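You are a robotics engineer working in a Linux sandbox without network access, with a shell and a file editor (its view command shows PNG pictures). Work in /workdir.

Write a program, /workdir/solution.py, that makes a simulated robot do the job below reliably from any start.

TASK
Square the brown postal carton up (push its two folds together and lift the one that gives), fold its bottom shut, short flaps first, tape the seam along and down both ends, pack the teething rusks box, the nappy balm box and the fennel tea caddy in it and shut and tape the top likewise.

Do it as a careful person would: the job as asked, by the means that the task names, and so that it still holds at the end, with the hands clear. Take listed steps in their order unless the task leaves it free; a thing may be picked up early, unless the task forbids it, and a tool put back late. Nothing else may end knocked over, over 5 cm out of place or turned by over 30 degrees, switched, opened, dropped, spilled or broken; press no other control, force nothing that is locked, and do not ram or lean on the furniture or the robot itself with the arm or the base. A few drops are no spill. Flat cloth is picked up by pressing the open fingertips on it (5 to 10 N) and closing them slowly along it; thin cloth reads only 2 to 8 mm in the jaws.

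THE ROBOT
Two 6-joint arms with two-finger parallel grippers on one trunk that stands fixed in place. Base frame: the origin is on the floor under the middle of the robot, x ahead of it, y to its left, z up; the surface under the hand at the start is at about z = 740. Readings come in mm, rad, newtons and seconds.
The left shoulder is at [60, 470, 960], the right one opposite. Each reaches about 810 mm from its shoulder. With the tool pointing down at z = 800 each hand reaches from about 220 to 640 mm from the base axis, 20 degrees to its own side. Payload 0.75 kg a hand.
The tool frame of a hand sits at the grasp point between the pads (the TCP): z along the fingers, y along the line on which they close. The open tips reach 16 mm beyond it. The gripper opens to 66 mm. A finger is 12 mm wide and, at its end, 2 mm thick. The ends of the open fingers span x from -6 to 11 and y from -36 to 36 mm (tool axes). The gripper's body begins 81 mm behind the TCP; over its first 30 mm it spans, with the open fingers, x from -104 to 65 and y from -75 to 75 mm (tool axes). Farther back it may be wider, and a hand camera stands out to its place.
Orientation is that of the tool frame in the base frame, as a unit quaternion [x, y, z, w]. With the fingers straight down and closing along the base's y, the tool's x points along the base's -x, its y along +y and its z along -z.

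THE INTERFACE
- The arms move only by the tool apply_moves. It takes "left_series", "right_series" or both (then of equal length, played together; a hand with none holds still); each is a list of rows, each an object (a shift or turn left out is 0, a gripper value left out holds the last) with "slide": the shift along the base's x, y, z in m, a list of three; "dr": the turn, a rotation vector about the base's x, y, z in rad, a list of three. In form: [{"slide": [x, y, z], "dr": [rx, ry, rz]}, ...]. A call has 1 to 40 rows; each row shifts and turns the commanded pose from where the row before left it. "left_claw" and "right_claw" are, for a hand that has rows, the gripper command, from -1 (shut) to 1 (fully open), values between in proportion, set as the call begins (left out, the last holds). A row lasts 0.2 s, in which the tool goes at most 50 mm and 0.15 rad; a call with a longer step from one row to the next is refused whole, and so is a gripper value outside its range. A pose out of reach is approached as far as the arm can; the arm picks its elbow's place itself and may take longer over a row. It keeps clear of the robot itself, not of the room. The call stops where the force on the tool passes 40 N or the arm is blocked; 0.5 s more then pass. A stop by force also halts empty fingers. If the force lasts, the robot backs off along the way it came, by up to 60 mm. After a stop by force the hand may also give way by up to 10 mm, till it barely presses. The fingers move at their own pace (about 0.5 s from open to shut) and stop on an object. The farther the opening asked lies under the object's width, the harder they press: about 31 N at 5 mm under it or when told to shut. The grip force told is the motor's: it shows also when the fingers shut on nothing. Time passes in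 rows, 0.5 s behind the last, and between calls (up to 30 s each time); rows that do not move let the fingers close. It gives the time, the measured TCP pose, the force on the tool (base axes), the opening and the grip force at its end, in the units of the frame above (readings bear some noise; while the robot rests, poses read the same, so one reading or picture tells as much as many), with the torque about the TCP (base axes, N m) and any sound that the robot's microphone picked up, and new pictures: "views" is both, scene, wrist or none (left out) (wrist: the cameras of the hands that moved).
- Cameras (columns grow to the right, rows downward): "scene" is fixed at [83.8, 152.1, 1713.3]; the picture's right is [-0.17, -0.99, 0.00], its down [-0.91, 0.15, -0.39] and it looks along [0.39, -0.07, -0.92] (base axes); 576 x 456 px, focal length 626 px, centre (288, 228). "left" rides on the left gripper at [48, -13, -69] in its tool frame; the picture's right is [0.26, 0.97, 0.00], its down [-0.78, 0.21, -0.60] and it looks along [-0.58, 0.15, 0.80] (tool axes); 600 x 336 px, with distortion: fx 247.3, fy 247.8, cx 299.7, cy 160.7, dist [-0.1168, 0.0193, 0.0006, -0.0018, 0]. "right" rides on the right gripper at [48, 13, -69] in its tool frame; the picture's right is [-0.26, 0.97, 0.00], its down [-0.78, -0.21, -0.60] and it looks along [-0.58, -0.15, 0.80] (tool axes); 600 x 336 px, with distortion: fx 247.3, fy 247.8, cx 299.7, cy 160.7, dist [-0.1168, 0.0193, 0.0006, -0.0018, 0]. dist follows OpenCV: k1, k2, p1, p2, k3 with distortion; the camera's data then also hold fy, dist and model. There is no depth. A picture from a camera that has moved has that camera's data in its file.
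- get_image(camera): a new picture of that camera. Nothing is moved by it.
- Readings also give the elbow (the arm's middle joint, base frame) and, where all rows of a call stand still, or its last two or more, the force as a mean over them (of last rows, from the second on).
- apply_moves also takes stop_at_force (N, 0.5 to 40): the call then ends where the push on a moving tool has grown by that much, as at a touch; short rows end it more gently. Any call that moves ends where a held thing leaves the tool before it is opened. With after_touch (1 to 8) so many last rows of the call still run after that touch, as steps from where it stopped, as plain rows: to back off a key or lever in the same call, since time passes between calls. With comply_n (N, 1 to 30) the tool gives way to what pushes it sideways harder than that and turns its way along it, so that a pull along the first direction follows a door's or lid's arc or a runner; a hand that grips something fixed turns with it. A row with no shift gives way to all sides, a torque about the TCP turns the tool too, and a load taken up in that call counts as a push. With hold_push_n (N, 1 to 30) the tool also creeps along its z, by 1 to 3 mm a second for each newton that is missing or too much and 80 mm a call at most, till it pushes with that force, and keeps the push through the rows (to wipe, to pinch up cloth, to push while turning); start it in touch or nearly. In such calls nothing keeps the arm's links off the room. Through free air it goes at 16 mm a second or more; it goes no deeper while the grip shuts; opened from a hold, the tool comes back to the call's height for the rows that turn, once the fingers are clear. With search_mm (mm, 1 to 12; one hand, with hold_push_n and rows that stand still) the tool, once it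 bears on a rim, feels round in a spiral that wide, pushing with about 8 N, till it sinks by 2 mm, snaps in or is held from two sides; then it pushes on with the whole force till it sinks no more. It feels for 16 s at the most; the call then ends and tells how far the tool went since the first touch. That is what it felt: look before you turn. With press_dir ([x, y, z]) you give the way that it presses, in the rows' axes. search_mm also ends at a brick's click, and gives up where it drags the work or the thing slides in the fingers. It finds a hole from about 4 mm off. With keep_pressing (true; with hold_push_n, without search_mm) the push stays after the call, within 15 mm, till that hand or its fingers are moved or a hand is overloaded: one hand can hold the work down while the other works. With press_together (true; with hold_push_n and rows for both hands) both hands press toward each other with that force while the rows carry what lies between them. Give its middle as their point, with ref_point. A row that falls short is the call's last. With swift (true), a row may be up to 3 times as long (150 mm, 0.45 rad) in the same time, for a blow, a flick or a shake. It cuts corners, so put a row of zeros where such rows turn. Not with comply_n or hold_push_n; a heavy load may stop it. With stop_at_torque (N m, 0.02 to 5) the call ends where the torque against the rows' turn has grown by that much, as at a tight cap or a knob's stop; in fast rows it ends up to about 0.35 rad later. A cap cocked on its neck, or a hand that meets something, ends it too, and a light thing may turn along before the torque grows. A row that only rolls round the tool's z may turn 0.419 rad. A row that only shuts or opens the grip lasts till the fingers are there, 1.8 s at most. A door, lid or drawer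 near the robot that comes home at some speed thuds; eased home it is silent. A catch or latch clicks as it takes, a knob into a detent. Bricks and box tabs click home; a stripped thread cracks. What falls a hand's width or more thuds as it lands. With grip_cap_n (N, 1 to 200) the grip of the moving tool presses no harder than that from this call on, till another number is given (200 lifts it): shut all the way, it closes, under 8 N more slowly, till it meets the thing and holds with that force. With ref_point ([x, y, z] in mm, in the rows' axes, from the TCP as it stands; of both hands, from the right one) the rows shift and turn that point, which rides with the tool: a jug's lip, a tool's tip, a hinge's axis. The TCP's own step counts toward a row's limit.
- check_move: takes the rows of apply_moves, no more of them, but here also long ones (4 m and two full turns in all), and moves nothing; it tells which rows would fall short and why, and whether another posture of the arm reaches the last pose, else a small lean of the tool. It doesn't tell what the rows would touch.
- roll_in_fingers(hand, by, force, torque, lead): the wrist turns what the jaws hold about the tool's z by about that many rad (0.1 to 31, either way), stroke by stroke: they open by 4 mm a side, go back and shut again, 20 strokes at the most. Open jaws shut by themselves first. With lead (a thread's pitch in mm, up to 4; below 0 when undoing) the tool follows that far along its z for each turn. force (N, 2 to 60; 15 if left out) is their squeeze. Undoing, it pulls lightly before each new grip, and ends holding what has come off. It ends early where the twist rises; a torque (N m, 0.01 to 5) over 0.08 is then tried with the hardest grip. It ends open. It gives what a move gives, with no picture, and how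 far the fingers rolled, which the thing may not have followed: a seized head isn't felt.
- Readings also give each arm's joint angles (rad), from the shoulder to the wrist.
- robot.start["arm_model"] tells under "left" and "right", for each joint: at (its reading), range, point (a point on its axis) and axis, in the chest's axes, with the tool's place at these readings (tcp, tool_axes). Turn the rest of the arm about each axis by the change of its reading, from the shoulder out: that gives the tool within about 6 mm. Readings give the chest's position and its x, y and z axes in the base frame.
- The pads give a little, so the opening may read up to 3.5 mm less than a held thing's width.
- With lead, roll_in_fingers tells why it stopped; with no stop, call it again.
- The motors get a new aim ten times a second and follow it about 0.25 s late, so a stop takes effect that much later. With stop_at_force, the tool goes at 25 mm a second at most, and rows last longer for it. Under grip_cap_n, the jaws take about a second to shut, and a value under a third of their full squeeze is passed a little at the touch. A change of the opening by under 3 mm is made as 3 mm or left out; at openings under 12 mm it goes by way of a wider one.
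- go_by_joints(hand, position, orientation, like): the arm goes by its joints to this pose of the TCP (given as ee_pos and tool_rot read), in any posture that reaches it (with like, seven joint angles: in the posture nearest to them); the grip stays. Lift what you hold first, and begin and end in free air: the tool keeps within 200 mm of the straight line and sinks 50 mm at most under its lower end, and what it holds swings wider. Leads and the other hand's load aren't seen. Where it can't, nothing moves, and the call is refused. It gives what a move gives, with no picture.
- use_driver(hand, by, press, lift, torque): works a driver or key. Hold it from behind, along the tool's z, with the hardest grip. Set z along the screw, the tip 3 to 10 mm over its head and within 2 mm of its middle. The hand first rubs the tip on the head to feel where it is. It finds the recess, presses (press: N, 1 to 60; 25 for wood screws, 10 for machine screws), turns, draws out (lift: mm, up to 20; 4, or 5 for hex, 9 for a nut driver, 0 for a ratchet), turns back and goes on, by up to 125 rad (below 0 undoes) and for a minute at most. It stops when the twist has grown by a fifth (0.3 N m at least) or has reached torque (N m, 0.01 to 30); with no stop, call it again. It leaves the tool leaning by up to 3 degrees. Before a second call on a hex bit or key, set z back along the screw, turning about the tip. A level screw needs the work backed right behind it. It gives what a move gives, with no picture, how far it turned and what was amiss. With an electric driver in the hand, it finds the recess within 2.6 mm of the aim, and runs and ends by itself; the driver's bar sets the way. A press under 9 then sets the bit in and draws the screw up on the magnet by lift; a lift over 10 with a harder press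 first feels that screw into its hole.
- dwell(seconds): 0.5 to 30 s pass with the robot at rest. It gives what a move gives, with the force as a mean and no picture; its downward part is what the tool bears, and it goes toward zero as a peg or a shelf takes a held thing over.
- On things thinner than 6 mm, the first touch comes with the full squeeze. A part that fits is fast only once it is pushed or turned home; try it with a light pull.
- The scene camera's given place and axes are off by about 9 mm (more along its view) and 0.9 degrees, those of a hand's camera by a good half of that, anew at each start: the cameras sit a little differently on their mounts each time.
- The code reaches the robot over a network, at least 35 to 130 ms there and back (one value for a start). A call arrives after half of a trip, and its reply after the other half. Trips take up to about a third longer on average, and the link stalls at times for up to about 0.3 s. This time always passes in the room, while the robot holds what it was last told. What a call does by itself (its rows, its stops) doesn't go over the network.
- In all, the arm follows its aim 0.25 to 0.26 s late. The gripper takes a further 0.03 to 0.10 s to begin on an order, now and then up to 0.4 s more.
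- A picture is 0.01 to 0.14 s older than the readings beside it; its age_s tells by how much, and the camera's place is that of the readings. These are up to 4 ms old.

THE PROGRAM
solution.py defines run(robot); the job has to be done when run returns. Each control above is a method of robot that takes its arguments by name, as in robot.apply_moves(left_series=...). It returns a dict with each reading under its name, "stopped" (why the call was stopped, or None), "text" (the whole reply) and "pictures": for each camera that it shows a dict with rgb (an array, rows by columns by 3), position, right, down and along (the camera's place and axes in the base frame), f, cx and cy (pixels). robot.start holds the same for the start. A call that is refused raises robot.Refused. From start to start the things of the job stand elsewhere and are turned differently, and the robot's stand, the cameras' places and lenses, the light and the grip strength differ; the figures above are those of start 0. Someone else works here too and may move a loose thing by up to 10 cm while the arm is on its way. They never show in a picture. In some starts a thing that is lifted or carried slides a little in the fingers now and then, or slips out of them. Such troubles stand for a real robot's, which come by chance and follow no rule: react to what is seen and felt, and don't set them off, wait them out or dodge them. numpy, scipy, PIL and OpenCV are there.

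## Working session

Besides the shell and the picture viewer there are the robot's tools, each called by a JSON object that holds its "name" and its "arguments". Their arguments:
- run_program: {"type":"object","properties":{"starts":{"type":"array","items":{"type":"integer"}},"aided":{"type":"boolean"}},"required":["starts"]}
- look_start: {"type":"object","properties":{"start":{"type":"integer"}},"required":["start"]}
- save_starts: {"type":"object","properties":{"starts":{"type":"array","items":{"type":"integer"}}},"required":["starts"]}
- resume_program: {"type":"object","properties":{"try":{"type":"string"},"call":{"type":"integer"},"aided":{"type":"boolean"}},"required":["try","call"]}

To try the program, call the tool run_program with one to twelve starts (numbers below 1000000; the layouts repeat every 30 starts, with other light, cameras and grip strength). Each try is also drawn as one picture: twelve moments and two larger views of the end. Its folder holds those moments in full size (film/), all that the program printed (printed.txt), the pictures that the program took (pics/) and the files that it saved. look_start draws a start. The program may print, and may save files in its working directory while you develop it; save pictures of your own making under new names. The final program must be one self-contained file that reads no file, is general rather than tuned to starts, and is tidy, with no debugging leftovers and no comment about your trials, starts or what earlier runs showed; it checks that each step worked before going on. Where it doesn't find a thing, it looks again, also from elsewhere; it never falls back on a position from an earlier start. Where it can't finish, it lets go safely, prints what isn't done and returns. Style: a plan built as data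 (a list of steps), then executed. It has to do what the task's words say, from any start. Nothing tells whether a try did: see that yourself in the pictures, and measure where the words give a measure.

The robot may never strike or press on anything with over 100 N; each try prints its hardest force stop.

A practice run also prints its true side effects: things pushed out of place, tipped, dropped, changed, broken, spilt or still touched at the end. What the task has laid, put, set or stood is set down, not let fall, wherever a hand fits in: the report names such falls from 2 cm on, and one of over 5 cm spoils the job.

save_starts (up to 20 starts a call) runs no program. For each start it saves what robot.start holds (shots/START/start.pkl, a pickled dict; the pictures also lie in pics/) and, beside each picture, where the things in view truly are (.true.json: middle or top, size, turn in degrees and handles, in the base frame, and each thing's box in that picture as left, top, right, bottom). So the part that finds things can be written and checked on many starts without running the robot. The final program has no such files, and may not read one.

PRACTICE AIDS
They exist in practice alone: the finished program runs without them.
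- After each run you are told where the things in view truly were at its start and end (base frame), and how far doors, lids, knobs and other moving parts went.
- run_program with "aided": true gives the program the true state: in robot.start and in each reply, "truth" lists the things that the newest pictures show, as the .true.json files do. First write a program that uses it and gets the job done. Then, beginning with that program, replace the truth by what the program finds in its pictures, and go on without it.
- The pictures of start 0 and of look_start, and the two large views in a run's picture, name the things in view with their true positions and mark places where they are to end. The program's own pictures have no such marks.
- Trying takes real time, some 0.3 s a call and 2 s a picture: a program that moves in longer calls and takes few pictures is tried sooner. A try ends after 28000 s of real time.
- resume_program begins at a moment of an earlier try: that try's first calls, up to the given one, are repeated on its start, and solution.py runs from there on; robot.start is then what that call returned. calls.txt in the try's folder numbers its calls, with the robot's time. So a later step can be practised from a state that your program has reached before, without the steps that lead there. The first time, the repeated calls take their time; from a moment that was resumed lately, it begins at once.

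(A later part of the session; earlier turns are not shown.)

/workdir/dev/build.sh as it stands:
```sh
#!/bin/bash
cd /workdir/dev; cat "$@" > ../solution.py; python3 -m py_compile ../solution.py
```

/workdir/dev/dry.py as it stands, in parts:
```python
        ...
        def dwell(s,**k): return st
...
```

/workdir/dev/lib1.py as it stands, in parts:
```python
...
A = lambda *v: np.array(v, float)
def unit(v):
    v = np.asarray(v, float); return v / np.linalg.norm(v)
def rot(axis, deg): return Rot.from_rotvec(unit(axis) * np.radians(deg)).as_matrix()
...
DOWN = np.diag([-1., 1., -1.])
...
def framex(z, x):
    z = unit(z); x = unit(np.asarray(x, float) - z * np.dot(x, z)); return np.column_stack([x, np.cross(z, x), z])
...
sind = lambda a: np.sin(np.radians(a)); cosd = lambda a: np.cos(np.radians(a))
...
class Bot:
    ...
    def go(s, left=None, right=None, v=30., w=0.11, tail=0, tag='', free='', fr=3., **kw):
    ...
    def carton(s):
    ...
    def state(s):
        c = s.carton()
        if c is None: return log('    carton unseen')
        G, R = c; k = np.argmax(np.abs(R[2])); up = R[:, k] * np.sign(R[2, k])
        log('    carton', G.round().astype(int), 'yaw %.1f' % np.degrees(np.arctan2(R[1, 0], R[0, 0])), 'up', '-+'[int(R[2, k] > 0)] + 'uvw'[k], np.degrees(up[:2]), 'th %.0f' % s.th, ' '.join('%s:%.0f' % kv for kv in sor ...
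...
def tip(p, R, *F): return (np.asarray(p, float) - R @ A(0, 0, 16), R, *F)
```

View /workdir/start0/pics/000_scene.png

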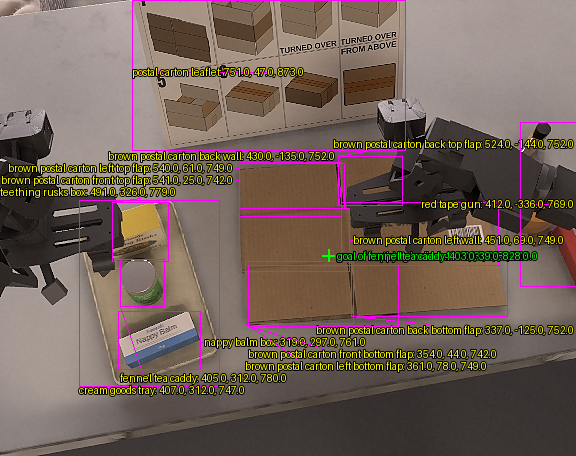

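```bash
cd /workdir; cat dev/geo.py; cat dev/dry.py; cat runs/038_start5/log.txt | head -60; ls runs | tail -8; cat shots/5/pics/*scene*.true.json | head -c 5000
```

```text
# offline clearance model (dev only)
def _box(x, y, d, n=6):
    g = np.array(np.meshgrid(*[np.linspace(a, b, max(2, int(abs(b - a) / n) + 1)) for a, b in (x, y, d)], indexing='ij')).reshape(3, -1).T
    m = np.any([np.isclose(g[:, i], v) for i, r in enumerate((x, y, d)) for v in r], 0); g = g[m]; g[:, 2] = 16 - g[:, 2]; return g
def handpts(h, w):
    f = np.vstack([_box((-6 - 24 * min(1, d / 68), 6 + 24 * min(1, d / 68)), (w / 2, w / 2 + 3 + 25 * min(1, d / 68)), (d, d + .1)) for d in range(0, 95, 5)]); f = np.r_[f, f * A(1, -1, 1)]
    return dict(tip=f[f[:, 2] > -5], fin=f[f[:, 2] <= -5], rail=_box((-35, 22), (-76, 76), (95, 125)), body=_box((-35, 25), (-35, 35), (125, 230), 10), cube=_box((45, 68), (13 * SG[h] - 12, 13 * SG[h] + 12), (88, 112)), d405=_box((-104, -35), (-21, 21), (105, 165)))
def panels(H, K, an):
    """H: centre at the short hinge level; an: near, far, left, right flap angles."""
    P = {}
    for nm, o, half, ax, a, dz in (('near', -X, 121.75, 82, an[0], 0), ('far', X, 121.75, 82, an[1], 0), ('left', Y, 86.75, 120, an[2], 3.5), ('right', -Y, 86.75, 120, an[3], 3.5)):
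        e = np.cross(Z, o); d = Z * cosd(a) - o * sind(a); c = o * half + dz * Z
        P[nm + 'F'] = (H + K @ (c + 43 * d), K @ np.column_stack([e, d, np.cross(e, d)]), A(ax, 43, 1.75))
        P[nm + 'W'] = (H + K @ (c - 92 * Z), K @ np.column_stack([e, Z, o]), A(ax + 3, 92, 1.75))
    P['slab'] = (A(-100, 0, 783), np.eye(3), A(260, 600, 50)); P['table'] = (A(600, 0, 690), np.eye(3), A(400, 900, 50))
    return P
def clear(h, p, R, w, P, lim=15):
    out = []
    for k, pts in handpts(h, w).items():
        W = p + pts @ R.T
        for nm, (c, B, s) in P.items():
            d = np.linalg.norm(np.maximum(np.abs((W - c) @ B) - s, 0), axis=1).min()
            if d < lim and not (k == 'tip' and nm[-1] == 'F'): out.append('%s-%s:%d' % (k, nm, d))
    return ' '.join(out)
def armpts(h, p, R, w):
    q = ik(h, p, R); W = np.vstack([p + v[::3] @ R.T for v in handpts(h, w).values()])
    if q is not None:
        E, Wr = fk(h, q, True)[3:]; a = unit(E - Wr); B = frame(a, np.cross(a, Z + .01 * X))
        W = np.r_[W, [Wr + t * a + 32 * B @ A(np.cos(k), np.sin(k), 0) for t in range(-20, 300, 20) for k in range(6)]]
    return W
def apart(l, r, wl=0, wr=0):
    from scipy.spatial import cKDTree
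    return cKDTree(armpts('left', *l[:2], wl)).query(armpts('right', *r[:2], wr))[0].min()
def info(h, p, R, near=None):
    D = np.linalg.norm(p - R @ A(0, 0, 199.7) - A(60, -470 * SG[h], 960)); q = ik(h, p, R, near)
    return 'D%d q%s' % (D, None if q is None else np.degrees(q[3:]).round().astype(int))
# dry.py RUN CALL : run solution.py against a perfect follower from that call's saved state
import sys,os,pickle,glob,runpy,numpy as np
from scipy.spatial.transform import Rotation as Rot
def states(run):
    d=glob.glob('/workdir/runs/%s*'%run)[0]; S=[]
    with open(d+'/states.pkl','rb') as f:
        while True:
            try: S.append(pickle.load(f))
            except EOFError: break
    return d,S
if __name__=='__main__':
    d,S=states(sys.argv[1]); t={int(l.split()[0]):float(l.split()[1]) for l in open(d+'/calls.txt')}; t[0]=0
    st=min(S,key=lambda s:abs(s['time_s']-t[int(sys.argv[2])])); st.setdefault('stopped',None); st['text']=''
    os.makedirs('/tmp/dry',exist_ok=True); os.chdir('/tmp/dry'); [os.remove(f) for f in glob.glob('*')]
    M=runpy.run_path('/workdir/solution.py'); low={}
    class R:
        start=st
        def dwell(s,**k): return st
        def dry(s,b,T,cm):
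            for h in T:
                q=b.q(h)
                for p,Rr,F in cm[h]: q=M['ik'](h,p,Rr,q)
                st[h+'_ee_pos']=list(p); st[h+'_tool_rot']=Rot.from_matrix(Rr).as_quat(); st[h+'_joint angles']=list(np.insert(q,2,0))
            st['stopped']=None; b.last=st
    try: M['run'](R())
    finally: os.system("grep -v carton log.txt | %s | sed 's/ e \\[.*\\] w/ w/' | cut -c1-200"%('cat' if len(sys.argv)>3 else "grep '!!'"))
1 l [410 44 1061] e [-3.2 2.5 1.4] 0.4 F [-6 9 -1]
1 r [402 -157 1061] e [-3.4 -0.8 1.2] 0.3 F [-4 -7 -3]
2 l [403 97 981] e [-13.8 -18.2 2.6] 2.5 F [4 -15 1]
2 r [397 -215 982] e [-5.8 15.1 4.5] 2.4 F [4 12 1]
carton [409 -52 876] yaw -3.0 up -v [0. 0.] th 93 bb:-30 fb:-44
3 l [417 87 1056] e [1.7 1. -3.5] 0.5 F [2 -1 -5]
3 r [405 -203 1059] e [0.8 -1.5 0. ] 0.3 F [1 0 -6]
carton [418 -34 876] yaw -3.9 up -v [-0. -0.] th 90 bb:-11 bt:2 fb:-19
4 l [244 -21 1002] e [0.3 1.4 1.4] 0.2 F [0 11 -2]
4 r [563 -55 1039] e [0.2 0. 4. ] 0.4 F [-15 -11 -4]
5 l [260 -23 992] e [0.9 0.9 0.8] 0.4 F [0 -1 3]
5 r [563 -54 1006] e [0.2 -0.7 1.2] 0.5 F [-13 -8 -3]
6 l [307 -15 977] e [-13.5 -7.9 0.1] 1.7 F [-3 -8 2]
6 r [498 -52 988] e [8.4 -6.4 -1. ] 1.4 F [11 8 4]
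carton [385 -65 876] yaw 11.6 up -v [-0. 0.] th 45 bb:-11 fb:-19 lb:4 rb:10
7 l [328 -15 956] e [-13.7 -15.5 23.6] 3.8 F [-6 -1 17]
7 r [476 -48 939] e [10.3 -7.9 3. ] 1.4 F [-9 -15 -1]
carton [381 -33 876] yaw 15.7 up -v [-0. -0.] th 19 bb:-15 fb:-19 lb:11 rb:10
8 l [328 -15 952] e [-14.6 -15.4 20. ] 3.5 F [-3 -8 27]
carton [380 -32 876] yaw 16.0 up -v [-0.1 0.3] th 19 bb:-17 fb:-19 lb:11 rb:9
STOP stopped in row 13 (right hand): the force on the tool passed its limit at 40 N (the readings are from after the stop); the commanded pose is now the measured one
9 r [482 -26 942] e [-17.5 14.1 63.7] 4.0 F [4 4 4]
carton [382 -20 877] yaw 17.9 up -v [-0.2 0.6] th 15 bb:-18 bt:4 fb:-19 lb:17 rb:16 rt:-2
10 r [449 -105 1076] e [0.2 1.9 10.9] 1.4 F [10 7 3]
carton [406 -57 878] yaw 13.6 up -v [-0.8 0.5] th 43 bb:-18 fb:-14 lb:11 rb:6
11 r [448 -197 996] e [-2.4 2.6 13.6] 1.2 F [2 0 3]
12 r [439 -145 1006] e [1.3 -0.4 3.2] 0.6 F [-8 -5 -1]
carton [408 -57 877] yaw 13.6 up -v [-0.5 0.4] th 44 bb:-18 fb:-14 lb:10 rb:6
13 r [433 -109 986] e [4.3 -1.9 4. ] 0.9 F [0 -3 3]
carton [404 -38 876] yaw 22.7 up -v [-0. -0.] th 35 bb:-16 bt:2 fb:-12 lb:9 rb:6
14 r [428 -90 946] e [3.2 -0.5 4.1] 0.8 F [3 0 4]
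carton [401 -33 876] yaw 24.4 up -v [0. -0.] th 31 bb:-17 fb:-14 lb:9 rb:6
15 r [424 -95 931] e [-0.6 -5.2 -10.8] 1.9 F [2 1 4]
carton [401 -33 876] yaw 24.4 up -v [0. -0.] th 31 bb:-17 fb:-14 lb:9 rb:6
16 l [211 -11 1012] e [-10.3 -17.3 35.4] 5.6 F [-1 -14 0]
carton [305 -25 876] yaw 38.6 up -v [-0.1 0.1] th 53 bb:-12 fb:-14 lb:5 rb:6
17 l [301 20 988] e [-2.8 -6.2 11.3] 1.2 F [1 -15 -3]
carton [354 -54 876] yaw 35.8 up -v [-0. -0.] th 44 bb:-14 fb:-15 lb:5 rb:6
18 l [320 -45 1006] e [-0.8 -3. 16.6] 1.5 F [-3 18 0]
carton [347 -96 876] yaw 55.3 up -v [-0. -0.] th 34 bb:-10 fb:-8 lb:4 rb:6
19 l [328 -72 988] e [0.7 -2.7 22. ] 2.4 F [-4 20 2]
carton [344 -120 876] yaw 55.6 up -v [0. -0.] th 25 bb:-14 bt:-2 fb:-9 lb:6 rb:6
20 l [332 -80 973] e [2.8 -3.9 33.5] 4.6 F [-3 11 10]
carton [342 -128 876] yaw 56.1 up -v [-0. 0.] th 22 bb:-18 bt:-3 fb:-9 lb:6 rb:6
21 l [329 -80 968] e [0.2 -4.4 28. ] 7.1 F [0 -1 24]
carton [343 -129 876] yaw 56.3 up -v [-0.3 0.2] th 21 bb:-20 bt:-4 fb:-10 lb:6 rb:6
22 r [382 -329 1004] e [1.8 0.9 3.6] 0.6 F [10 4 0]
carton [343 -129 876] yaw 56.3 up -v [-0.1 0.1] th 21 bb:-20 bt:-5 fb:-14 lb:6 rb:6
032_start5
033_start5
034_start5
035_start5
036_start5
037_start5
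038_start5
039_start5
{"time_s": 0.0, "things": [{"name": "brown postal carton", "centre": [446.0, 0.0, 742.0], "size": [240.0, 101.0, 4.0], "yaw": -89.0, "tilt": 0, "foot_top_z": [740.0, 743.0]}, {"name": "teething rusks box", "centre": [556.0, 310.0, 779.0], "size": [105.0, 46.0, 70.0], "yaw": -95.0, "tilt": 0, "foot_top_z": [744.0, 814.0], "box": [80, 135, 148, 180]}, {"name": "brown postal carton inside", "top": [401.0, -1.0, 828.0], "size": [228.0, 158.0], "yaw": -89.0}, {"name": "nappy balm box", "centre": [382.0, 325.0, 761.0], "size": [110.0, 40.0, 34.0], "yaw": -91.0, "tilt": 0, "foot_top_z": [744.0, 778.0], "box": [64, 229, 124, 259]}, {"name": "fennel tea caddy", "centre": [469.0, 317.0, 780.0], "size": [53.0, 53.0, 72.0], "yaw": -95.0, "tilt": 0, "foot_top_z": [744.0, 816.0], "box": [83, 181, 120, 216]}, {"name": "brown postal carton front bottom flap", "centre": [352.0, -2.0, 742.0], "handles": [[317.0, 36.0, 742.0]], "moves": "turns", "axis": [-0.02, 1.0, 0.0], "pivot": [395.0, -1.0, 742.0], "now": 0.0, "shut_open": [90.0, 0.0], "box": [193, 298, 277, 310]}, {"name": "brown postal carton left bottom flap", "centre": [355.0, 33.0, 749.0], "handles": [[321.0, 5.0, 750.0]], "moves": "turns", "axis": [0.02, -1.0, 0.03], "pivot": [399.0, 34.0, 749.0], "now": 0.0, "shut_open": [90.0, 0.0], "box": [193, 254, 278, 308]}, {"name": "brown postal carton back bottom flap", "centre": [356.0, -172.0, 752.0], "handles": [[322.0, -212.0, 752.0]], "moves": "turns", "axis": [0.02, -1.0, 0.0], "pivot": [399.0, -171.0, 752.0], "now": 0.0, "shut_open": [90.0, 0.0], "box": [327, 271, 405, 325]}, {"name": "brown postal carton left wall", "centre": [445.0, 35.0, 749.0], "moves": "turns", "axis": [-1.0, -0.02, 0.0], "pivot": [447.0, -50.0, 750.0], "now": 2.0, "shut_open": [90.0, 0.0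], "box": [197, 207, 270, 256]}, {"name": "brown postal carton back wall", "centre": [450.0, -170.0, 752.0], "moves": "turns", "axis": [-1.0, -0.02, 0.0], "pivot": [453.0, -289.0, 750.0], "now": 178.0, "shut_open": [90.0, 0.0], "box": [289, 216, 411, 282]}, {"name": "brown postal carton left top flap", "centre": [535.0, 38.0, 749.0], "handles": [[570.0, 38.0, 749.0]], "moves": "turns", "axis": [-0.02, 1.0, -0.03], "pivot": [492.0, 37.0, 749.0], "now": 0.0, "shut_open": [90.0, 0.0], "box": [207, 167, 293, 215]}, {"name": "brown postal carton front top flap", "centre": [540.0, 3.0, 742.0], "handles": [[575.0, 3.0, 742.0]], "moves": "turns", "axis": [0.02, -1.0, 0.0], "pivot": [497.0, 2.0, 742.0], "now": 0.0, "shut_open": [90.0, 0.0], "box": [214, 166, 296, 180]}, {"name": "brown postal carton back top flap", "centre": [544.0, -167.0, 752.0], "handles": [[579.0, -166.0, 752.0]], "moves": "turns", "axis": [-0.02, 1.0, 0.0], "pivot": [501.0, -168.0, 752.0], "now": 0.0, "shut_open": [90.0, 0.0], "box": [296, 174, 412, 230]}, {"name": "cream goods tray", "centre": [471.0, 317.0, 747.0], "size": [160.0, 270.0, 14.0], "yaw": -95.0, "tilt": 0, "foot_top_z": [740.0, 754.0], "box": [65, 132, 163, 276]}]}
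```

```bash
cd /workdir
cp dev/fo.py dev/fo_old.py
cat > dev/fo.py <<'E'
HAND = (('left', 1), ('right', -1))
def upright(b, ref=X):
    G, R = b.carton(); n = unit(R[:, 0] * A(1, 1, 0)); n = n * np.sign(n @ ref); return G, np.column_stack([n, np.cross(Z, n), Z])
def site(b, ref=X):
    G, K = upright(b, ref); H = G + 47 * Z
    return lambda p, R, *F: tip(H + K @ p, K @ R, *[K @ f for f in F])
def pair(b, f, W, **kw): return b.go(**{h: [f(s, *w) for w in W] for h, s in HAND}, **kw)
def spread(b, top=34):
    at = site(b, Y)
    def f(s, a, up=0, F=0):
        Q = rot(X, -s * a); R = Q @ rot(Y, s * 35) @ framex(-Z, s * X)
        return at(A(s * 15, s * 86.75, 3.5) + Q @ A(0, 0, 62) - up * R[:, 2], R, -F * Z)
    pair(b, f, [(0, 110), (0, 55)], left_claw=.2, right_claw=.2, free='lr', tail=1)
    pair(b, f, [(0, 0)], v=10, tail=1, free='lr')
    pair(b, f, [(0, 0)], left_claw=-1, right_claw=-1, tail=3, views='scene'); b.state()
    pair(b, f, [(a, 0, 4) for a in np.linspace(0, top, 5)], v=10, w=.06, tail=2, views='scene'); b.state()
    pair(b, f, [(a, 0, 0) for a in np.linspace(top, .57 * (top - 10), 4)], v=10, w=.06, tail=1); b.state()
    pair(b, f, [(a, 0) for a in [.57 * (top - 10)]], left_claw=.2, right_claw=.2, tail=2); b.state()
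    pair(b, f, [(.57 * (top - 10), 60), (0, 120)], v=20, tail=1, free='lr', views='scene'); b.state()
def shorts(b, top=155):
    at = site(b, Y)
    def f(s, a, off=0, F=0):
        t = np.interp(a, [0, 70, 100, 150], [40, 30, 22, 0]); r = np.interp(a, [90, 150], [66, 60]); N = A(s * cosd(a), 0, sind(a))
        return at(A(s * (121.75 - r * sind(a)), 0, r * cosd(a)) + N * (off + 2 + 6 * abs(cosd(a + t))), rot(Y, s * t) @ framex(-Z, -s * X), -F * N)
    up = lambda s, z: at(A(s * 150, 0, z), rot(Y, s * 30) @ framex(-Z, -s * X))
    pair(b, lambda s: at(A(s * 190, 0, 190), rot(Y, s * 20) @ framex(-Z, Y)), [()], left_claw=.8, right_claw=.8, free='lr')
    pair(b, up, [(150,)], free='lr')
    pair(b, f, [(0, 30), (0, 12)], v=15, free='lr', tail=1)
    for As in ([0, 15, 30], [45, 60, 75], [90, 105, 120], [130, 140], [top]):
        pair(b, f, [(a, 0, min(a / 25, 4)) for a in As], v=6, tail=1, views='scene'); b.state()
    b.r.dwell(seconds=15)
    pair(b, f, [(a,) for a in (140, 125, 110, 95, 80)], v=8, tail=1, views='scene'); b.state()
    pair(b, up, [(150,)], free='lr', views='scene'); b.state()
E
cat > dev/m.py <<'E'
def run(robot):
    b = Bot(robot); b.more = 1
    spread(b); shorts(b)
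E
dev/build.sh lib1.py sq.py gun.py st.py fo.py m.py; python3 dev/dry.py 035 32 v
```

```text
1 l [260 36 1047] w 39.3 q [58 4 94 23 54 -43]
1 r [431 -78 1047] w 39.3 q [37 21 71 29 68 -58]
2 l [259 5 1002] w 39.3 q [60 11 94 24 47 -43]
2 r [432 -47 1002] w 39.3 q [40 26 72 30 61 -58]
3 l [259 5 1002] w 39.3 q [60 11 94 24 47 -43]
3 r [432 -47 1002] w 39.3 q [40 26 72 30 61 -58]
!! reach right [473.7 -47.8 989.1]Traceback (most recent call last):
  File "/workdir/dev/dry.py", line 25, in <module>
    try: M['run'](R())
         ~~~~~~~~^^^^^
  File "/workdir/solution.py", line 266, in run
    spread(b); shorts(b)
    ~~~~~~^^^
  File "/workdir/solution.py", line 246, in spread
    pair(b, f, [(a, 0, 4) for a in np.linspace(0, top, 5)], v=10, w=.06, tail=2, views='scene'); b.state()
    ~~~~^^^^^^^^^^^^^^^^^^^^^^^^^^^^^^^^^^^^^^^^^^^^^^^^^^^^^^^^^^^^^^^^^^^^^^^^^^^^^^^^^^^^^^^
  File "/workdir/solution.py", line 237, in pair
    def pair(b, f, W, **kw): return b.go(**{h: [f(s, *w) for w in W] for h, s in HAND}, **kw)
                                    ~~~~^^^^^^^^^^^^^^^^^^^^^^^^^^^^^^^^^^^^^^^^^^^^^^^^^^^^^
  File "/workdir/solution.py", line 87, in go
    if q1 is None: log('!! reach', tag, h, p); raise RuntimeError('reach ' + tag)
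                                               ^^^^^^^^^^^^^^^^^^^^^^^^^^^^^^^^^^
RuntimeError: reach 
```

```bash
cd /workdir; python3 - <<'E'
s=open('dev/fo.py').read()
s=s.replace("rot(Y, s * 35) @ framex(-Z, s * X)\n        return at(A(s * 15, s * 86.75, 3.5) + Q @ A(0, 0, 62)","rot(Y, s * 52) @ framex(-Z, s * X)\n        return at(A(s * 40, s * 86.75, 3.5) + Q @ A(0, 0, 66)")
open('dev/fo.py','w').write(s)
E
dev/build.sh lib1.py sq.py gun.py st.py fo.py m.py; python3 dev/dry.py 035 32 v
```

```text
1 l [261 77 1037] w 39.3 q [49 -5 116 55 40 -76]
1 r [430 -119 1037] w 39.3 q [28 13 92 54 58 -85]
2 l [260 33 1003] w 39.3 q [54 3 113 60 34 -80]
2 r [431 -75 1003] w 39.3 q [33 19 90 56 52 -85]
3 l [260 33 1003] w 39.3 q [54 3 113 60 34 -80]
3 r [431 -75 1003] w 39.3 q [33 19 90 56 52 -85]
!! joints left [220.7 34.2 991.6] [68.6 -2.8 125.2 78. 1.9 -113.6] [70.1 -2.8 126.4 25.2 -1.9 -62.2]
4 l [217 34 990] w 39.3 q [72 -3 127 42 -5 -80]
4 r [474 -76 990] w 39.3 q [26 40 61 60 81 -57]
!! joints left [221.3 34.1 992. ] [71.7 -2.7 127.4 41.7 -5.3 -80. ] [69.8 -2.8 126.1 13. -1.4 -49.7]
5 l [242 34 1001] w 39.3 q [61 -1 119 58 19 -86]
5 r [449 -76 1001] w 39.3 q [30 27 79 56 65 -74]
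6 l [242 34 1001] w 39.3 q [61 -1 119 58 19 -86]
6 r [449 -76 1001] w 39.3 q [30 27 79 56 65 -74]
7 l [262 128 1077] w 39.3 q [42 -14 117 51 50 -73]
7 r [429 -170 1077] w 39.3 q [21 7 92 53 66 -84]
8 l [349 174 1128] w 39.3 q [38 3 76 16 89 38]
8 r [342 -216 1128] w 39.3 q [33 -4 83 16 89 36]
9 l [349 137 1087] w 39.3 q [39 3 87 25 73 124]
9 r [342 -179 1087] w 39.3 q [34 -4 94 25 73 121]
10 l [349 130 1002] w 39.3 q [36 4 106 41 53 104]
10 r [342 -172 1002] w 39.3 q [31 -2 113 43 53 101]
11 l [348 81 996] w 39.3 q [43 10 97 33 52 116]
11 r [343 -123 996] w 39.3 q [39 4 105 35 52 113]
12 l [347 46 958] w 39.3 q [49 19 89 24 53 126]
12 r [344 -88 958] w 39.3 q [45 12 99 25 50 123]
13 l [347 47 913] w 39.3 q [53 27 81 9 62 138]
13 r [344 -89 913] w 39.3 q [50 21 92 10 58 137]
14 l [347 57 897] w 39.3 q [54 31 77 3 69 142]
14 r [344 -99 897] w 39.3 q [51 24 88 3 64 141]
15 l [347 69 888] w 39.3 q [54 32 77 0 71 143]
15 r [344 -111 888] w 39.3 q [52 25 88 0 67 143]
16 l [347 44 953] w 39.3 q [49 20 88 23 53 127]
16 r [344 -86 953] w 39.3 q [46 13 98 24 51 125]
17 l [349 137 1087] w 39.3 q [39 3 87 25 73 124]
17 r [342 -179 1087] w 39.3 q [34 -4 94 25 73 121]
```

```bash
cd /workdir; python3 - <<'E'
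s=open('dev/fo.py').read()
s=s.replace("rot(Y, s * 52) @ framex(-Z, s * X)\n        return at(A(s * 40, s * 86.75, 3.5)","rot(Y, 15 if s > 0 else -52) @ framex(-Z, s * X)\n        return at(A(0 if s > 0 else -30, s * 86.75, 3.5)")
open('dev/fo.py','w').write(s)
E
dev/build.sh lib1.py sq.py gun.py st.py fo.py m.py; python3 dev/dry.py 035 32 v | head -12
```

```text
1 l [259 -1 1061] w 39.3 q [64 22 61 7 84 -27]
1 r [430 -109 1037] w 39.3 q [29 14 91 54 57 -83]
2 l [259 -15 1008] w 39.3 q [65 24 67 7 75 -27]
2 r [431 -65 1003] w 39.3 q [34 20 88 56 51 -84]
3 l [259 -15 1008] w 39.3 q [65 24 67 7 75 -27]
3 r [431 -65 1003] w 39.3 q [34 20 88 56 51 -84]
4 l [213 -14 994] w 39.3 q [84 17 88 -36 59 3]
4 r [474 -66 990] w 39.3 q [27 41 59 60 81 -56]
5 l [240 -15 1006] w 39.3 q [73 19 77 -8 66 -18]
5 r [449 -66 1001] w 39.3 q [31 28 77 56 64 -73]
6 l [240 -15 1006] w 39.3 q [73 19 77 -8 66 -18]
6 r [449 -66 1001] w 39.3 q [31 28 77 56 64 -73]
```

{"name": "resume_program", "arguments": {"try": "035_start5", "call": 32, "aided": true}}

```text
start 5: the program ran to its end; ended at 194 s after 18 calls; force stops 0; side effects: none; picture: runs/040_start5/film.png
truly, at the start (base frame, mm): brown postal carton middle [446.0, 0.0, 742.0], turned -89.0 degrees; teething rusks box middle [556.0, 310.0, 779.0], turned -95.0 degrees; brown postal carton inside top [401.0, -1.0, 828.0], turned -89.0 degrees; nappy balm box middle [382.0, 325.0, 761.0], turned -91.0 degrees; fennel tea caddy middle [469.0, 317.0, 780.0], turned -95.0 degrees; brown postal carton front bottom flap middle [352.0, -2.0, 742.0], turned to 0.0 degrees (shut 90.0, open 0.0); brown postal carton left bottom flap middle [355.0, 33.0, 749.0], turned to 0.0 degrees (shut 90.0, open 0.0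); brown postal carton back bottom flap middle [356.0, -172.0, 752.0], turned to 0.0 degrees (shut 90.0, open 0.0); brown postal carton left wall middle [445.0, 35.0, 749.0], turned to 2.0 degrees (shut 90.0, open 0.0); brown postal carton back wall middle [450.0, -170.0, 752.0], turned to 178.0 degrees (shut 90.0, open 0.0); brown postal carton left top flap middle [535.0, 38.0, 749.0], turned to 0.0 degrees (shut 90.0, open 0.0); brown postal carton front top flap middle [540.0, 3.0, 742.0], turned to 0.0 degrees (shut 90.0, open 0.0); brown postal carton back top flap middle [544.0, -167.0, 752.0], turned to 0.0 degrees (shut 90.0, open 0.0); cream goods tray middle [471.0, 317.0, 747.0], turned -95.0 degrees
truly, at the end (base frame, mm): brown postal carton middle [257.0, -12.0, 876.0], turned -94.0 degrees; teething rusks box middle [556.0, 310.0, 779.0], turned -95.0 degrees; brown postal carton inside top [344.0, -17.0, 921.0], turned -94.0 degrees; nappy balm box middle [382.0, 325.0, 761.0], turned -91.0 degrees; fennel tea caddy middle [469.0, 317.0, 780.0], turned -95.0 degrees; brown postal carton left bottom flap middle [347.0, 59.0, 912.0], turned to 105.1 degrees (shut 90.0, open 0.0); brown postal carton right bottom flap middle [340.0, -101.0, 912.0], turned to 105.2 degrees (shut 90.0, open 0.0); brown postal carton left wall middle [352.0, 101.0, 876.0], turned to 87.7 degrees (shut 90.0, open 0.0); brown postal carton right wall middle [336.0, -142.0, 876.0], turned to 87.7 degrees (shut 90.0, open 0.0); brown postal carton back bottom flap middle [442.0, -30.0, 969.0], turned to -15.4 degrees (shut 90.0, open 0.0); brown postal carton front bottom flap middle [247.0, -12.0, 969.0], turned to -13.6 degrees (shut 90.0, open 0.0); brown postal carton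 back wall middle [430.0, -30.0, 876.0], turned to 92.3 degrees (shut 90.0, open 0.0); brown postal carton left top flap middle [352.0, 101.0, 787.0], turned to -0.0 degrees (shut 90.0, open 0.0); brown postal carton right top flap middle [336.0, -142.0, 787.0], turned to 0.0 degrees (shut 90.0, open 0.0); brown postal carton front top flap middle [259.0, -12.0, 783.0], turned to 1.6 degrees (shut 90.0, open 0.0); brown postal carton back top flap middle [431.0, -30.0, 783.0], turned to -0.4 degrees (shut 90.0, open 0.0)
truly, parts that move: brown postal carton front bottom flap turns from 90 (shut) to 0 (open) degrees: 0 at the start, -32.2 to 0.3 on the way, -13.6 at the end; brown postal carton left bottom flap turns from 90 (shut) to 0 (open) degrees: 0 at the start, 0 to 162.2 on the way, 105.1 at the end; brown postal carton back bottom flap turns from 90 (shut) to 0 (open) degrees: 0 at the start, -35.5 to 0 on the way, -15.4 at the end; brown postal carton left wall turns from 90 (shut) to 0 (open) degrees: 2 at the start, 2 to 88.5 on the way, 87.7 at the end; brown postal carton back wall turns from 90 (shut) to 0 (open) degrees: 178 at the start, 91.5 to 178 on the way, 92.3 at the end; brown postal carton left top flap turns from 90 (shut) to 0 (open) degrees: 0 at the start, 0 to 0 on the way, -0 at the end; brown postal carton front top flap turns from 90 (shut) to 0 (open) degrees: 0 at the start, 0 to 3.3 on the way, 1.6 at the end; brown postal carton back top flap turns from 90 (shut) to 0 (open) degrees: 0 at the start, -1.9 to 0.8 on the way, -0.4 at the end
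```

```bash
cd /workdir; dev/L | sed 's/ q \[.*//' ; dev/S scene 10 5 0.8 60,40,500,420
```

```text
1 l [258 -3 1055] e [-1.1 -2.1 -6.6] 0.8 F [-4 7 -2] w 39.3
1 r [428 -106 1046] e [-2.3 2.8 9.4] 1.0 F [-5 -3 -1] w 39.3
2 l [260 -16 1008] e [1.1 -1.2 -0.2] 0.6 F [0 2 3] w 39.3
2 r [430 -66 1005] e [-1.6 -1.1 2.4] 0.2 F [-8 -6 0] w 39.3
3 l [258 -18 1008] e [-1.2 -2.5 -0.7] 0.2 F [4 -9 11] w 2.5
3 r [433 -66 1005] e [1.2 -0.4 2.6] 0.7 F [-7 -6 0] w 2.5
carton [347 -21 876] yaw -92.6 up -v [0. -0.] th 88 bb:-3
4 l [212 -14 994] e [-1.7 -0.2 -0.5] 1.1 F [2 -10 6] w 2.5
4 r [474 -66 988] e [0.3 -0.2 -1.8] 1.8 F [-12 -4 4] w 2.5
carton [344 -20 876] yaw -92.6 up -v [-0. 0.] th 88 bb:-36 fb:-32
5 l [238 -16 1006] e [-1.6 -1.1 0. ] 0.5 F [-4 11 -1] w 2.5
5 r [452 -67 1001] e [2.8 -1.5 0.6] 0.4 F [13 6 1] w 2.5
carton [346 -20 877] yaw -93.7 up -v [0. -0.4] th 88 bb:-18 fb:-14
6 l [240 -16 1006] e [0.2 -0.8 -0.2] 0.3 F [-3 6 -2] w 39.3
6 r [451 -66 1001] e [1.7 -0.4 0.4] 0.1 F [7 4 -1] w 39.5
carton [346 -20 876] yaw -93.5 up -v [0. 0.] th 88 bb:-15 fb:-14
7 l [260 17 1124] e [0. 0.8 -0.7] 0.4 F [-5 11 -7] w 39.3
7 r [430 -160 1075] e [1. 0.3 -1.6] 0.7 F [11 5 2] w 39.5
carton [346 -20 876] yaw -93.5 up -v [0. 0.] th 88 bb:-15 fb:-14
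8 l [360 174 1127] e [1.4 -1.4 -1.3] 0.2 F [9 -7 5] w 59.5
8 r [335 -215 1128] e [0.1 -0.8 -0.6] 0.2 F [-6 -5 -7] w 59.5
9 l [357 137 1086] e [0.5 -0.9 -0.7] 0.1 F [10 -6 4] w 59.5
9 r [337 -176 1088] e [0.2 0.9 0.4] 0.2 F [8 5 3] w 59.5
10 l [354 132 1004] e [-1.1 1. 2. ] 0.1 F [-7 5 -1] w 59.5
10 r [336 -170 1002] e [-1.9 -0.2 0. ] 0.3 F [-6 -4 -1] w 59.5
11 l [359 87 996] e [6.1 4.6 0.3] 0.8 F [-5 10 0] w 59.5
11 r [346 -124 996] e [5.9 -3.2 0.1] 0.9 F [-6 -8 0] w 59.5
carton [346 -19 876] yaw -93.3 up -v [-0. 0.] th 88 bb:-15 fb:-14 lb:28 rb:26
12 l [354 50 958] e [3.4 2.6 -0.3] 0.2 F [-5 7 3] w 59.5
12 r [347 -87 960] e [4.6 -0.9 2.4] 0.8 F [-4 -6 2] w 59.7
carton [344 -20 876] yaw -93.2 up -v [0. 0.] th 88 bb:-15 bt:-2 fb:-14 ft:2 lb:76 rb:70
13 l [350 51 911] e [-0.4 3. -1.6] 1.2 F [-7 7 2] w 59.5
13 r [343 -90 912] e [0.4 -2.9 -1.1] 1.6 F [-4 -4 1] w 59.5
carton [342 -21 876] yaw -93.5 up -v [0. -0.] th 88 bb:-15 bt:-2 fb:-14 ft:3 lb:126 rb:121
14 l [352 63 896] e [1.1 3.9 -0.6] 1.1 F [-5 5 2] w 59.5
14 r [343 -101 896] e [1.7 -3.4 -1. ] 1.5 F [-2 -1 3] w 59.5
carton [344 -21 876] yaw -93.5 up -v [-0. 0.] th 88 bb:-15 fb:-14 ft:2 lb:147 rb:143
15 l [354 74 887] e [2. 4.2 -0.8] 1.2 F [-6 6 1] w 59.5
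15 r [343 -113 888] e [1.9 -3.8 0.4] 1.4 F [-2 0 1] w 59.5
carton [344 -21 876] yaw -93.5 up -v [-0. 0.] th 88 bb:-15 fb:-14 ft:2 lb:162 rb:158
16 l [351 45 950] e [0.2 -0.2 -2.2] 0.4 F [9 -10 -1] w 59.5
16 r [343 -85 953] e [0.4 -0.7 0.2] 0.3 F [8 9 0] w 59.5
carton [344 -21 876] yaw -93.7 up -v [-0. 0.] th 88 bb:-15 fb:-14 ft:2 lb:105 rb:105
17 l [356 138 1086] e [0.4 0.3 -0.8] 0.3 F [1 -2 -4] w 59.5
17 r [339 -177 1086] e [1.7 0.4 -1.1] 0.4 F [0 1 -5] w 59.5
carton [344 -21 876] yaw -93.7 up -v [-0. 0.] th 88 bb:-15 fb:-14 ft:2 lb:105 rb:105
```

View /workdir/pics/a.png

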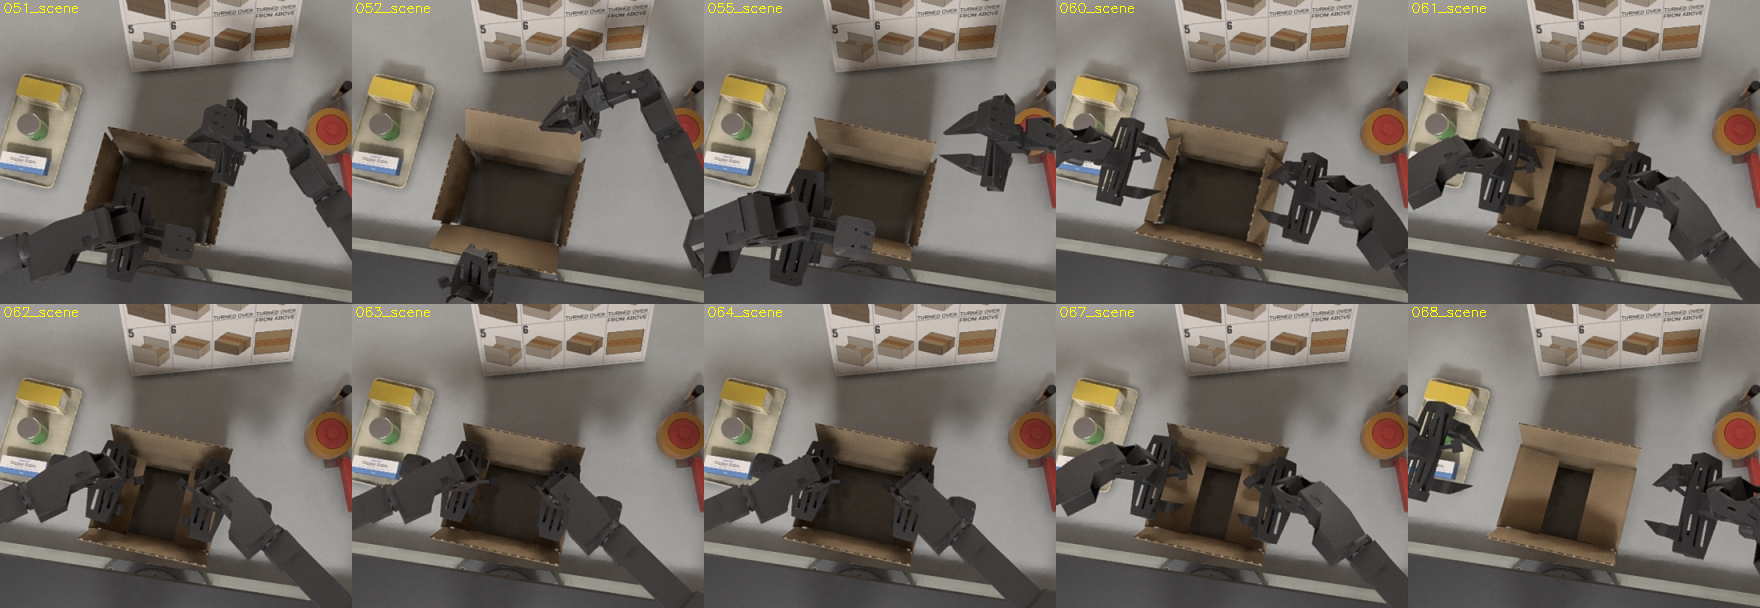

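```bash
cd /workdir
cat >> dev/fo.py <<'E'
def yaw(b, E=A(425, -65, 0), psi=3, a=15):
    G, K = upright(b, Y); H = G + 47 * Z; E = A(*E[:2], H[2]); d = psi - np.degrees(np.arctan2(K[1, 0], K[0, 0]))
    def f(s, t, up=0):
        Q = rot(X, -s * a); R = Q @ rot(Y, -5 if s > 0 else -45) @ framex(-Z, -X); M = rot(Z, d * t) @ K
        return tip(H + (E - H) * t + M @ (A(0 if s > 0 else -25, s * 86.75, 3.5) + Q @ A(0, 0, 66) - up * R[:, 2]), M @ R)
    b.go(right=(A(400, -200, 1120), DOWN))
    pair(b, f, [(0, 100), (0, 50)], left_claw=.2, right_claw=.2, free='lr', tail=1)
    pair(b, f, [(0, 0)], v=10, tail=1, free='lr')
    pair(b, f, [(0, 0)], left_claw=-1, right_claw=-1, tail=3); b.state()
    pair(b, f, [(t,) for t in np.linspace(0, 1, 10)], v=12, w=.08, tail=2); b.state()
    pair(b, f, [(1,)], left_claw=.2, right_claw=.2, tail=2); b.state()
    pair(b, f, [(1, 70)], v=20, tail=1, free='lr', views='scene'); b.state()
def longs(b):
    at = site(b)
    def f(s, a, off=0, F=0):
        t = np.interp(a, [-15, 40, 90], [55, 42, 35]); r = np.interp(a, [40, 90], [68, 56]); N = A(0, s * cosd(a), sind(a))
        return at(A(0, s * (86.75 - r * sind(a)), 3.5 + r * cosd(a)) + N * (off + 2 + 6 * abs(cosd(a + t))), rot(X, -s * t) @ framex(-Z, -s * Y), -F * N)
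    up = lambda s, l, z: at(A(0, s * l, z), rot(X, -s * 40) @ framex(-Z, -s * Y))
    pair(b, up, [(170, 130)], left_claw=.8, right_claw=.8, free='lr')
    pair(b, f, [(-15, 35), (-15, 12)], v=15, free='lr', tail=1)
    for As in ([-15, 0, 15, 30], [45, 60, 75], [90]):
        pair(b, f, [(a, 0, np.interp(a, [-15, 30, 90], [0, 3, 8])) for a in As], v=6, tail=1, views='scene'); b.state()
    b.r.dwell(seconds=10)
    pair(b, f, [(a,) for a in (80, 65, 50, 40)], v=8, tail=1); b.state()
    pair(b, up, [(150, 150)], free='lr', views='scene'); b.state()
def hold(b, n=-75):
    at = site(b); R = rot(Y, -38) @ DOWN
    b.go(left=[at(A(n, 120, 150), rot(Y, -20) @ DOWN), at(A(n, 0, 80), R)], left_claw=1, free='l', tail=1)
    b.go(left=at(A(n, 0, 55), R), free='l', tail=1, v=10)
    b.go(left=at(A(n, 0, 9), R, -14 * Z), v=5, tail=2, views='scene'); b.state()
E
cat > dev/m.py <<'E'
def run(robot):
    b = Bot(robot); b.more = 1
    yaw(b); longs(b)
    b.go(right=(A(380, -330, 1000), DOWN), left=(A(380, 250, 1050), DOWN), free='lr', views='scene')
    hold(b)
E
dev/build.sh lib1.py sq.py gun.py st.py fo.py m.py; python3 dev/dry.py 040 50 v | head -12
```

```text
1 r [400 -200 1120] w 59.5 q [38 18 54 0 108 38]
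!! reach left [209.6 -22.3 1102.2]Traceback (most recent call last):
  File "/workdir/dev/dry.py", line 25, in <module>
    try: M['run'](R())
         ~~~~~~~~^^^^^
  File "/workdir/solution.py", line 296, in run
    yaw(b); longs(b)
    ~~~^^^
  File "/workdir/solution.py", line 270, in yaw
    pair(b, f, [(0, 100), (0, 50)], left_claw=.2, right_claw=.2, free='lr', tail=1)
    ~~~~^^^^^^^^^^^^^^^^^^^^^^^^^^^^^^^^^^^^^^^^^^^^^^^^^^^^^^^^^^^^^^^^^^^^^^^^^^^
  File "/workdir/solution.py", line 237, in pair
    def pair(b, f, W, **kw): return b.go(**{h: [f(s, *w) for w in W] for h, s in HAND}, **kw)
                                    ~~~~^^^^^^^^^^^^^^^^^^^^^^^^^^^^^^^^^^^^^^^^^^^^^^^^^^^^^
  File "/workdir/solution.py", line 87, in go
    if q1 is None: log('!! reach', tag, h, p); raise RuntimeError('reach ' + tag)
                                               ^^^^^^^^^^^^^^^^^^^^^^^^^^^^^^^^^^
RuntimeError: reach 
```

{"name": "resume_program", "arguments": {"try": "040_start5", "call": 50, "aided": true}}

```text
start 5: the program crashed; ended at 198 s after 1 calls; force stops 0; side effects: none; picture: runs/041_start5/film.png
truly, at the start (base frame, mm): brown postal carton middle [446.0, 0.0, 742.0], turned -89.0 degrees; teething rusks box middle [556.0, 310.0, 779.0], turned -95.0 degrees; brown postal carton inside top [401.0, -1.0, 828.0], turned -89.0 degrees; nappy balm box middle [382.0, 325.0, 761.0], turned -91.0 degrees; fennel tea caddy middle [469.0, 317.0, 780.0], turned -95.0 degrees; brown postal carton front bottom flap middle [352.0, -2.0, 742.0], turned to 0.0 degrees (shut 90.0, open 0.0); brown postal carton left bottom flap middle [355.0, 33.0, 749.0], turned to 0.0 degrees (shut 90.0, open 0.0); brown postal carton back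 bottom flap middle [356.0, -172.0, 752.0], turned to 0.0 degrees (shut 90.0, open 0.0); brown postal carton left wall middle [445.0, 35.0, 749.0], turned to 2.0 degrees (shut 90.0, open 0.0); brown postal carton back wall middle [450.0, -170.0, 752.0], turned to 178.0 degrees (shut 90.0, open 0.0); brown postal carton left top flap middle [535.0, 38.0, 749.0], turned to 0.0 degrees (shut 90.0, open 0.0); brown postal carton front top flap middle [540.0, 3.0, 742.0], turned to 0.0 degrees (shut 90.0, open 0.0); brown postal carton back top flap middle [544.0, -167.0, 752.0], turned to 0.0 degrees (shut 90.0, open 0.0); cream goods tray middle [471.0, 317.0, 747.0], turned -95.0 degrees
truly, at the end (base frame, mm): brown postal carton middle [257.0, -12.0, 876.0], turned -94.0 degrees; teething rusks box middle [556.0, 310.0, 779.0], turned -95.0 degrees; brown postal carton inside top [344.0, -17.0, 921.0], turned -94.0 degrees; nappy balm box middle [382.0, 325.0, 761.0], turned -91.0 degrees; fennel tea caddy middle [469.0, 317.0, 780.0], turned -95.0 degrees; brown postal carton left bottom flap middle [347.0, 59.0, 912.0], turned to 105.1 degrees (shut 90.0, open 0.0); brown postal carton left wall middle [352.0, 101.0, 876.0], turned to 87.7 degrees (shut 90.0, open 0.0); brown postal carton front bottom flap middle [247.0, -12.0, 969.0], turned to -13.6 degrees (shut 90.0, open 0.0); brown postal carton back bottom flap middle [442.0, -30.0, 969.0], turned to -15.4 degrees (shut 90.0, open 0.0); brown postal carton right bottom flap middle [340.0, -101.0, 912.0], turned to 105.2 degrees (shut 90.0, open 0.0); brown postal carton right wall middle [336.0, -142.0, 876.0], turned to 87.7 degrees (shut 90.0, open 0.0); brown postal carton back wall middle [430.0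, -30.0, 876.0], turned to 92.3 degrees (shut 90.0, open 0.0); brown postal carton left top flap middle [352.0, 101.0, 787.0], turned to -0.0 degrees (shut 90.0, open 0.0); brown postal carton front top flap middle [259.0, -12.0, 783.0], turned to 1.6 degrees (shut 90.0, open 0.0); brown postal carton right top flap middle [336.0, -142.0, 787.0], turned to 0.0 degrees (shut 90.0, open 0.0); brown postal carton back top flap middle [431.0, -30.0, 783.0], turned to -0.4 degrees (shut 90.0, open 0.0)
truly, parts that move: brown postal carton front bottom flap turns from 90 (shut) to 0 (open) degrees: 0 at the start, -32.2 to 0.3 on the way, -13.6 at the end; brown postal carton left bottom flap turns from 90 (shut) to 0 (open) degrees: 0 at the start, 0 to 162.2 on the way, 105.1 at the end; brown postal carton back bottom flap turns from 90 (shut) to 0 (open) degrees: 0 at the start, -35.5 to 0 on the way, -15.4 at the end; brown postal carton left wall turns from 90 (shut) to 0 (open) degrees: 2 at the start, 2 to 88.5 on the way, 87.7 at the end; brown postal carton back wall turns from 90 (shut) to 0 (open) degrees: 178 at the start, 91.5 to 178 on the way, 92.3 at the end; brown postal carton left top flap turns from 90 (shut) to 0 (open) degrees: 0 at the start, 0 to 0 on the way, -0 at the end; brown postal carton front top flap turns from 90 (shut) to 0 (open) degrees: 0 at the start, -0.3 to 3.3 on the way, 1.6 at the end; brown postal carton back top flap turns from 90 (shut) to 0 (open) degrees: 0 at the start, -1.9 to 0.8 on the way, -0.4 at the end
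Traceback (most recent call last):
  File "solution.py", line 296, in run
    yaw(b); longs(b)
    ~~~^^^
  File "solution.py", line 270, in yaw
    pair(b, f, [(0, 100), (0, 50)], left_claw=.2, right_claw=.2, free='lr', tail=1)
    ~~~~^^^^^^^^^^^^^^^^^^^^^^^^^^^^^^^^^^^^^^^^^^^^^^^^^^^^^^^^^^^^^^^^^^^^^^^^^^^
  File "solution.py", line 237, in pair
    def pair(b, f, W, **kw): return b.go(**{h: [f(s, *w) for w in W] for h, s in HAND}, **kw)
                                    ~~~~^^^^^^^^^^^^^^^^^^^^^^^^^^^^^^^^^^^^^^^^^^^^^^^^^^^^^
  File "solution.py", line 87, in go
    if q1 is None: log('!! reach', tag, h, p); raise RuntimeError('reach ' + tag)
                                               ^^^^^^^^^^^^^^^^^^^^^^^^^^^^^^^^^^
RuntimeError: reach
```

```bash
cd /workdir; dev/L | sed 's/ w [0-9.]* q/ q/' ; dev/S scene 8 4 0.8 60,40,500,420
```

```text
1 r [399 -202 1128] e [-1.2 -2.1 7.9] 0.7 F [-10 -8 -9] q [38 18 52 1 110 38]
!! reach left [209.6 -22.3 1102.2]
```

View /workdir/pics/a.png

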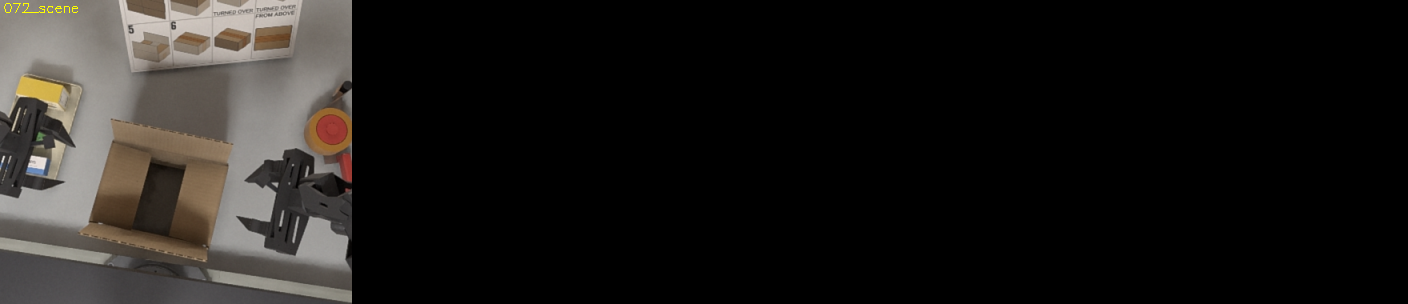

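```bash
cd /workdir; sed -i 's/rot(Y, -5 if s > 0 else -45)/rot(Y, 3 if s > 0 else -45)/; s/pair(b, f, \[(0, 100), (0, 50)\], left_claw=.2/pair(b, f, [(0, 62)], left_claw=.2/; s/pair(b, f, \[(1, 70)\]/pair(b, f, [(1, 50)]/' dev/fo.py
dev/build.sh lib1.py sq.py gun.py st.py fo.py m.py; python3 dev/dry.py 040 50 v 2>&1 | head -16
```

```text
1 r [400 -200 1120] w 59.5 q [38 18 54 0 108 38]
2 l [220 -9 1066] w 59.5 q [77 25 54 -13 93 161]
2 r [456 -108 1044] w 59.5 q [27 24 71 47 74 -62]
3 l [236 -13 1006] w 59.5 q [75 26 65 -13 82 162]
3 r [448 -64 1002] w 59.5 q [32 29 72 48 67 -62]
4 l [236 -13 1006] w 59.5 q [75 26 65 -13 82 162]
4 r [448 -64 1002] w 59.5 q [32 29 72 48 67 -62]
5 l [420 43 1006] w 59.5 q [46 37 47 12 87 49]
5 r [394 -174 1002] w 59.5 q [52 -3 117 -48 34 89]
6 l [420 43 1006] w 59.5 q [46 37 47 12 87 49]
6 r [394 -174 1002] w 59.5 q [52 -3 117 -48 34 89]
7 l [422 56 1054] w 59.5 q [44 37 36 12 97 50]
7 r [359 -185 1036] w 59.5 q [56 -10 118 -44 41 86]
!! joints left [278.6 19.7 1060.5] [67.4 5.3 91.5 -15.1 47.8 163.9] [70. 5.2 92. -20.2 48.5 175.2]
!! reach right [456.8 -94.3 1053.4]
Traceback (most recent call last):
```

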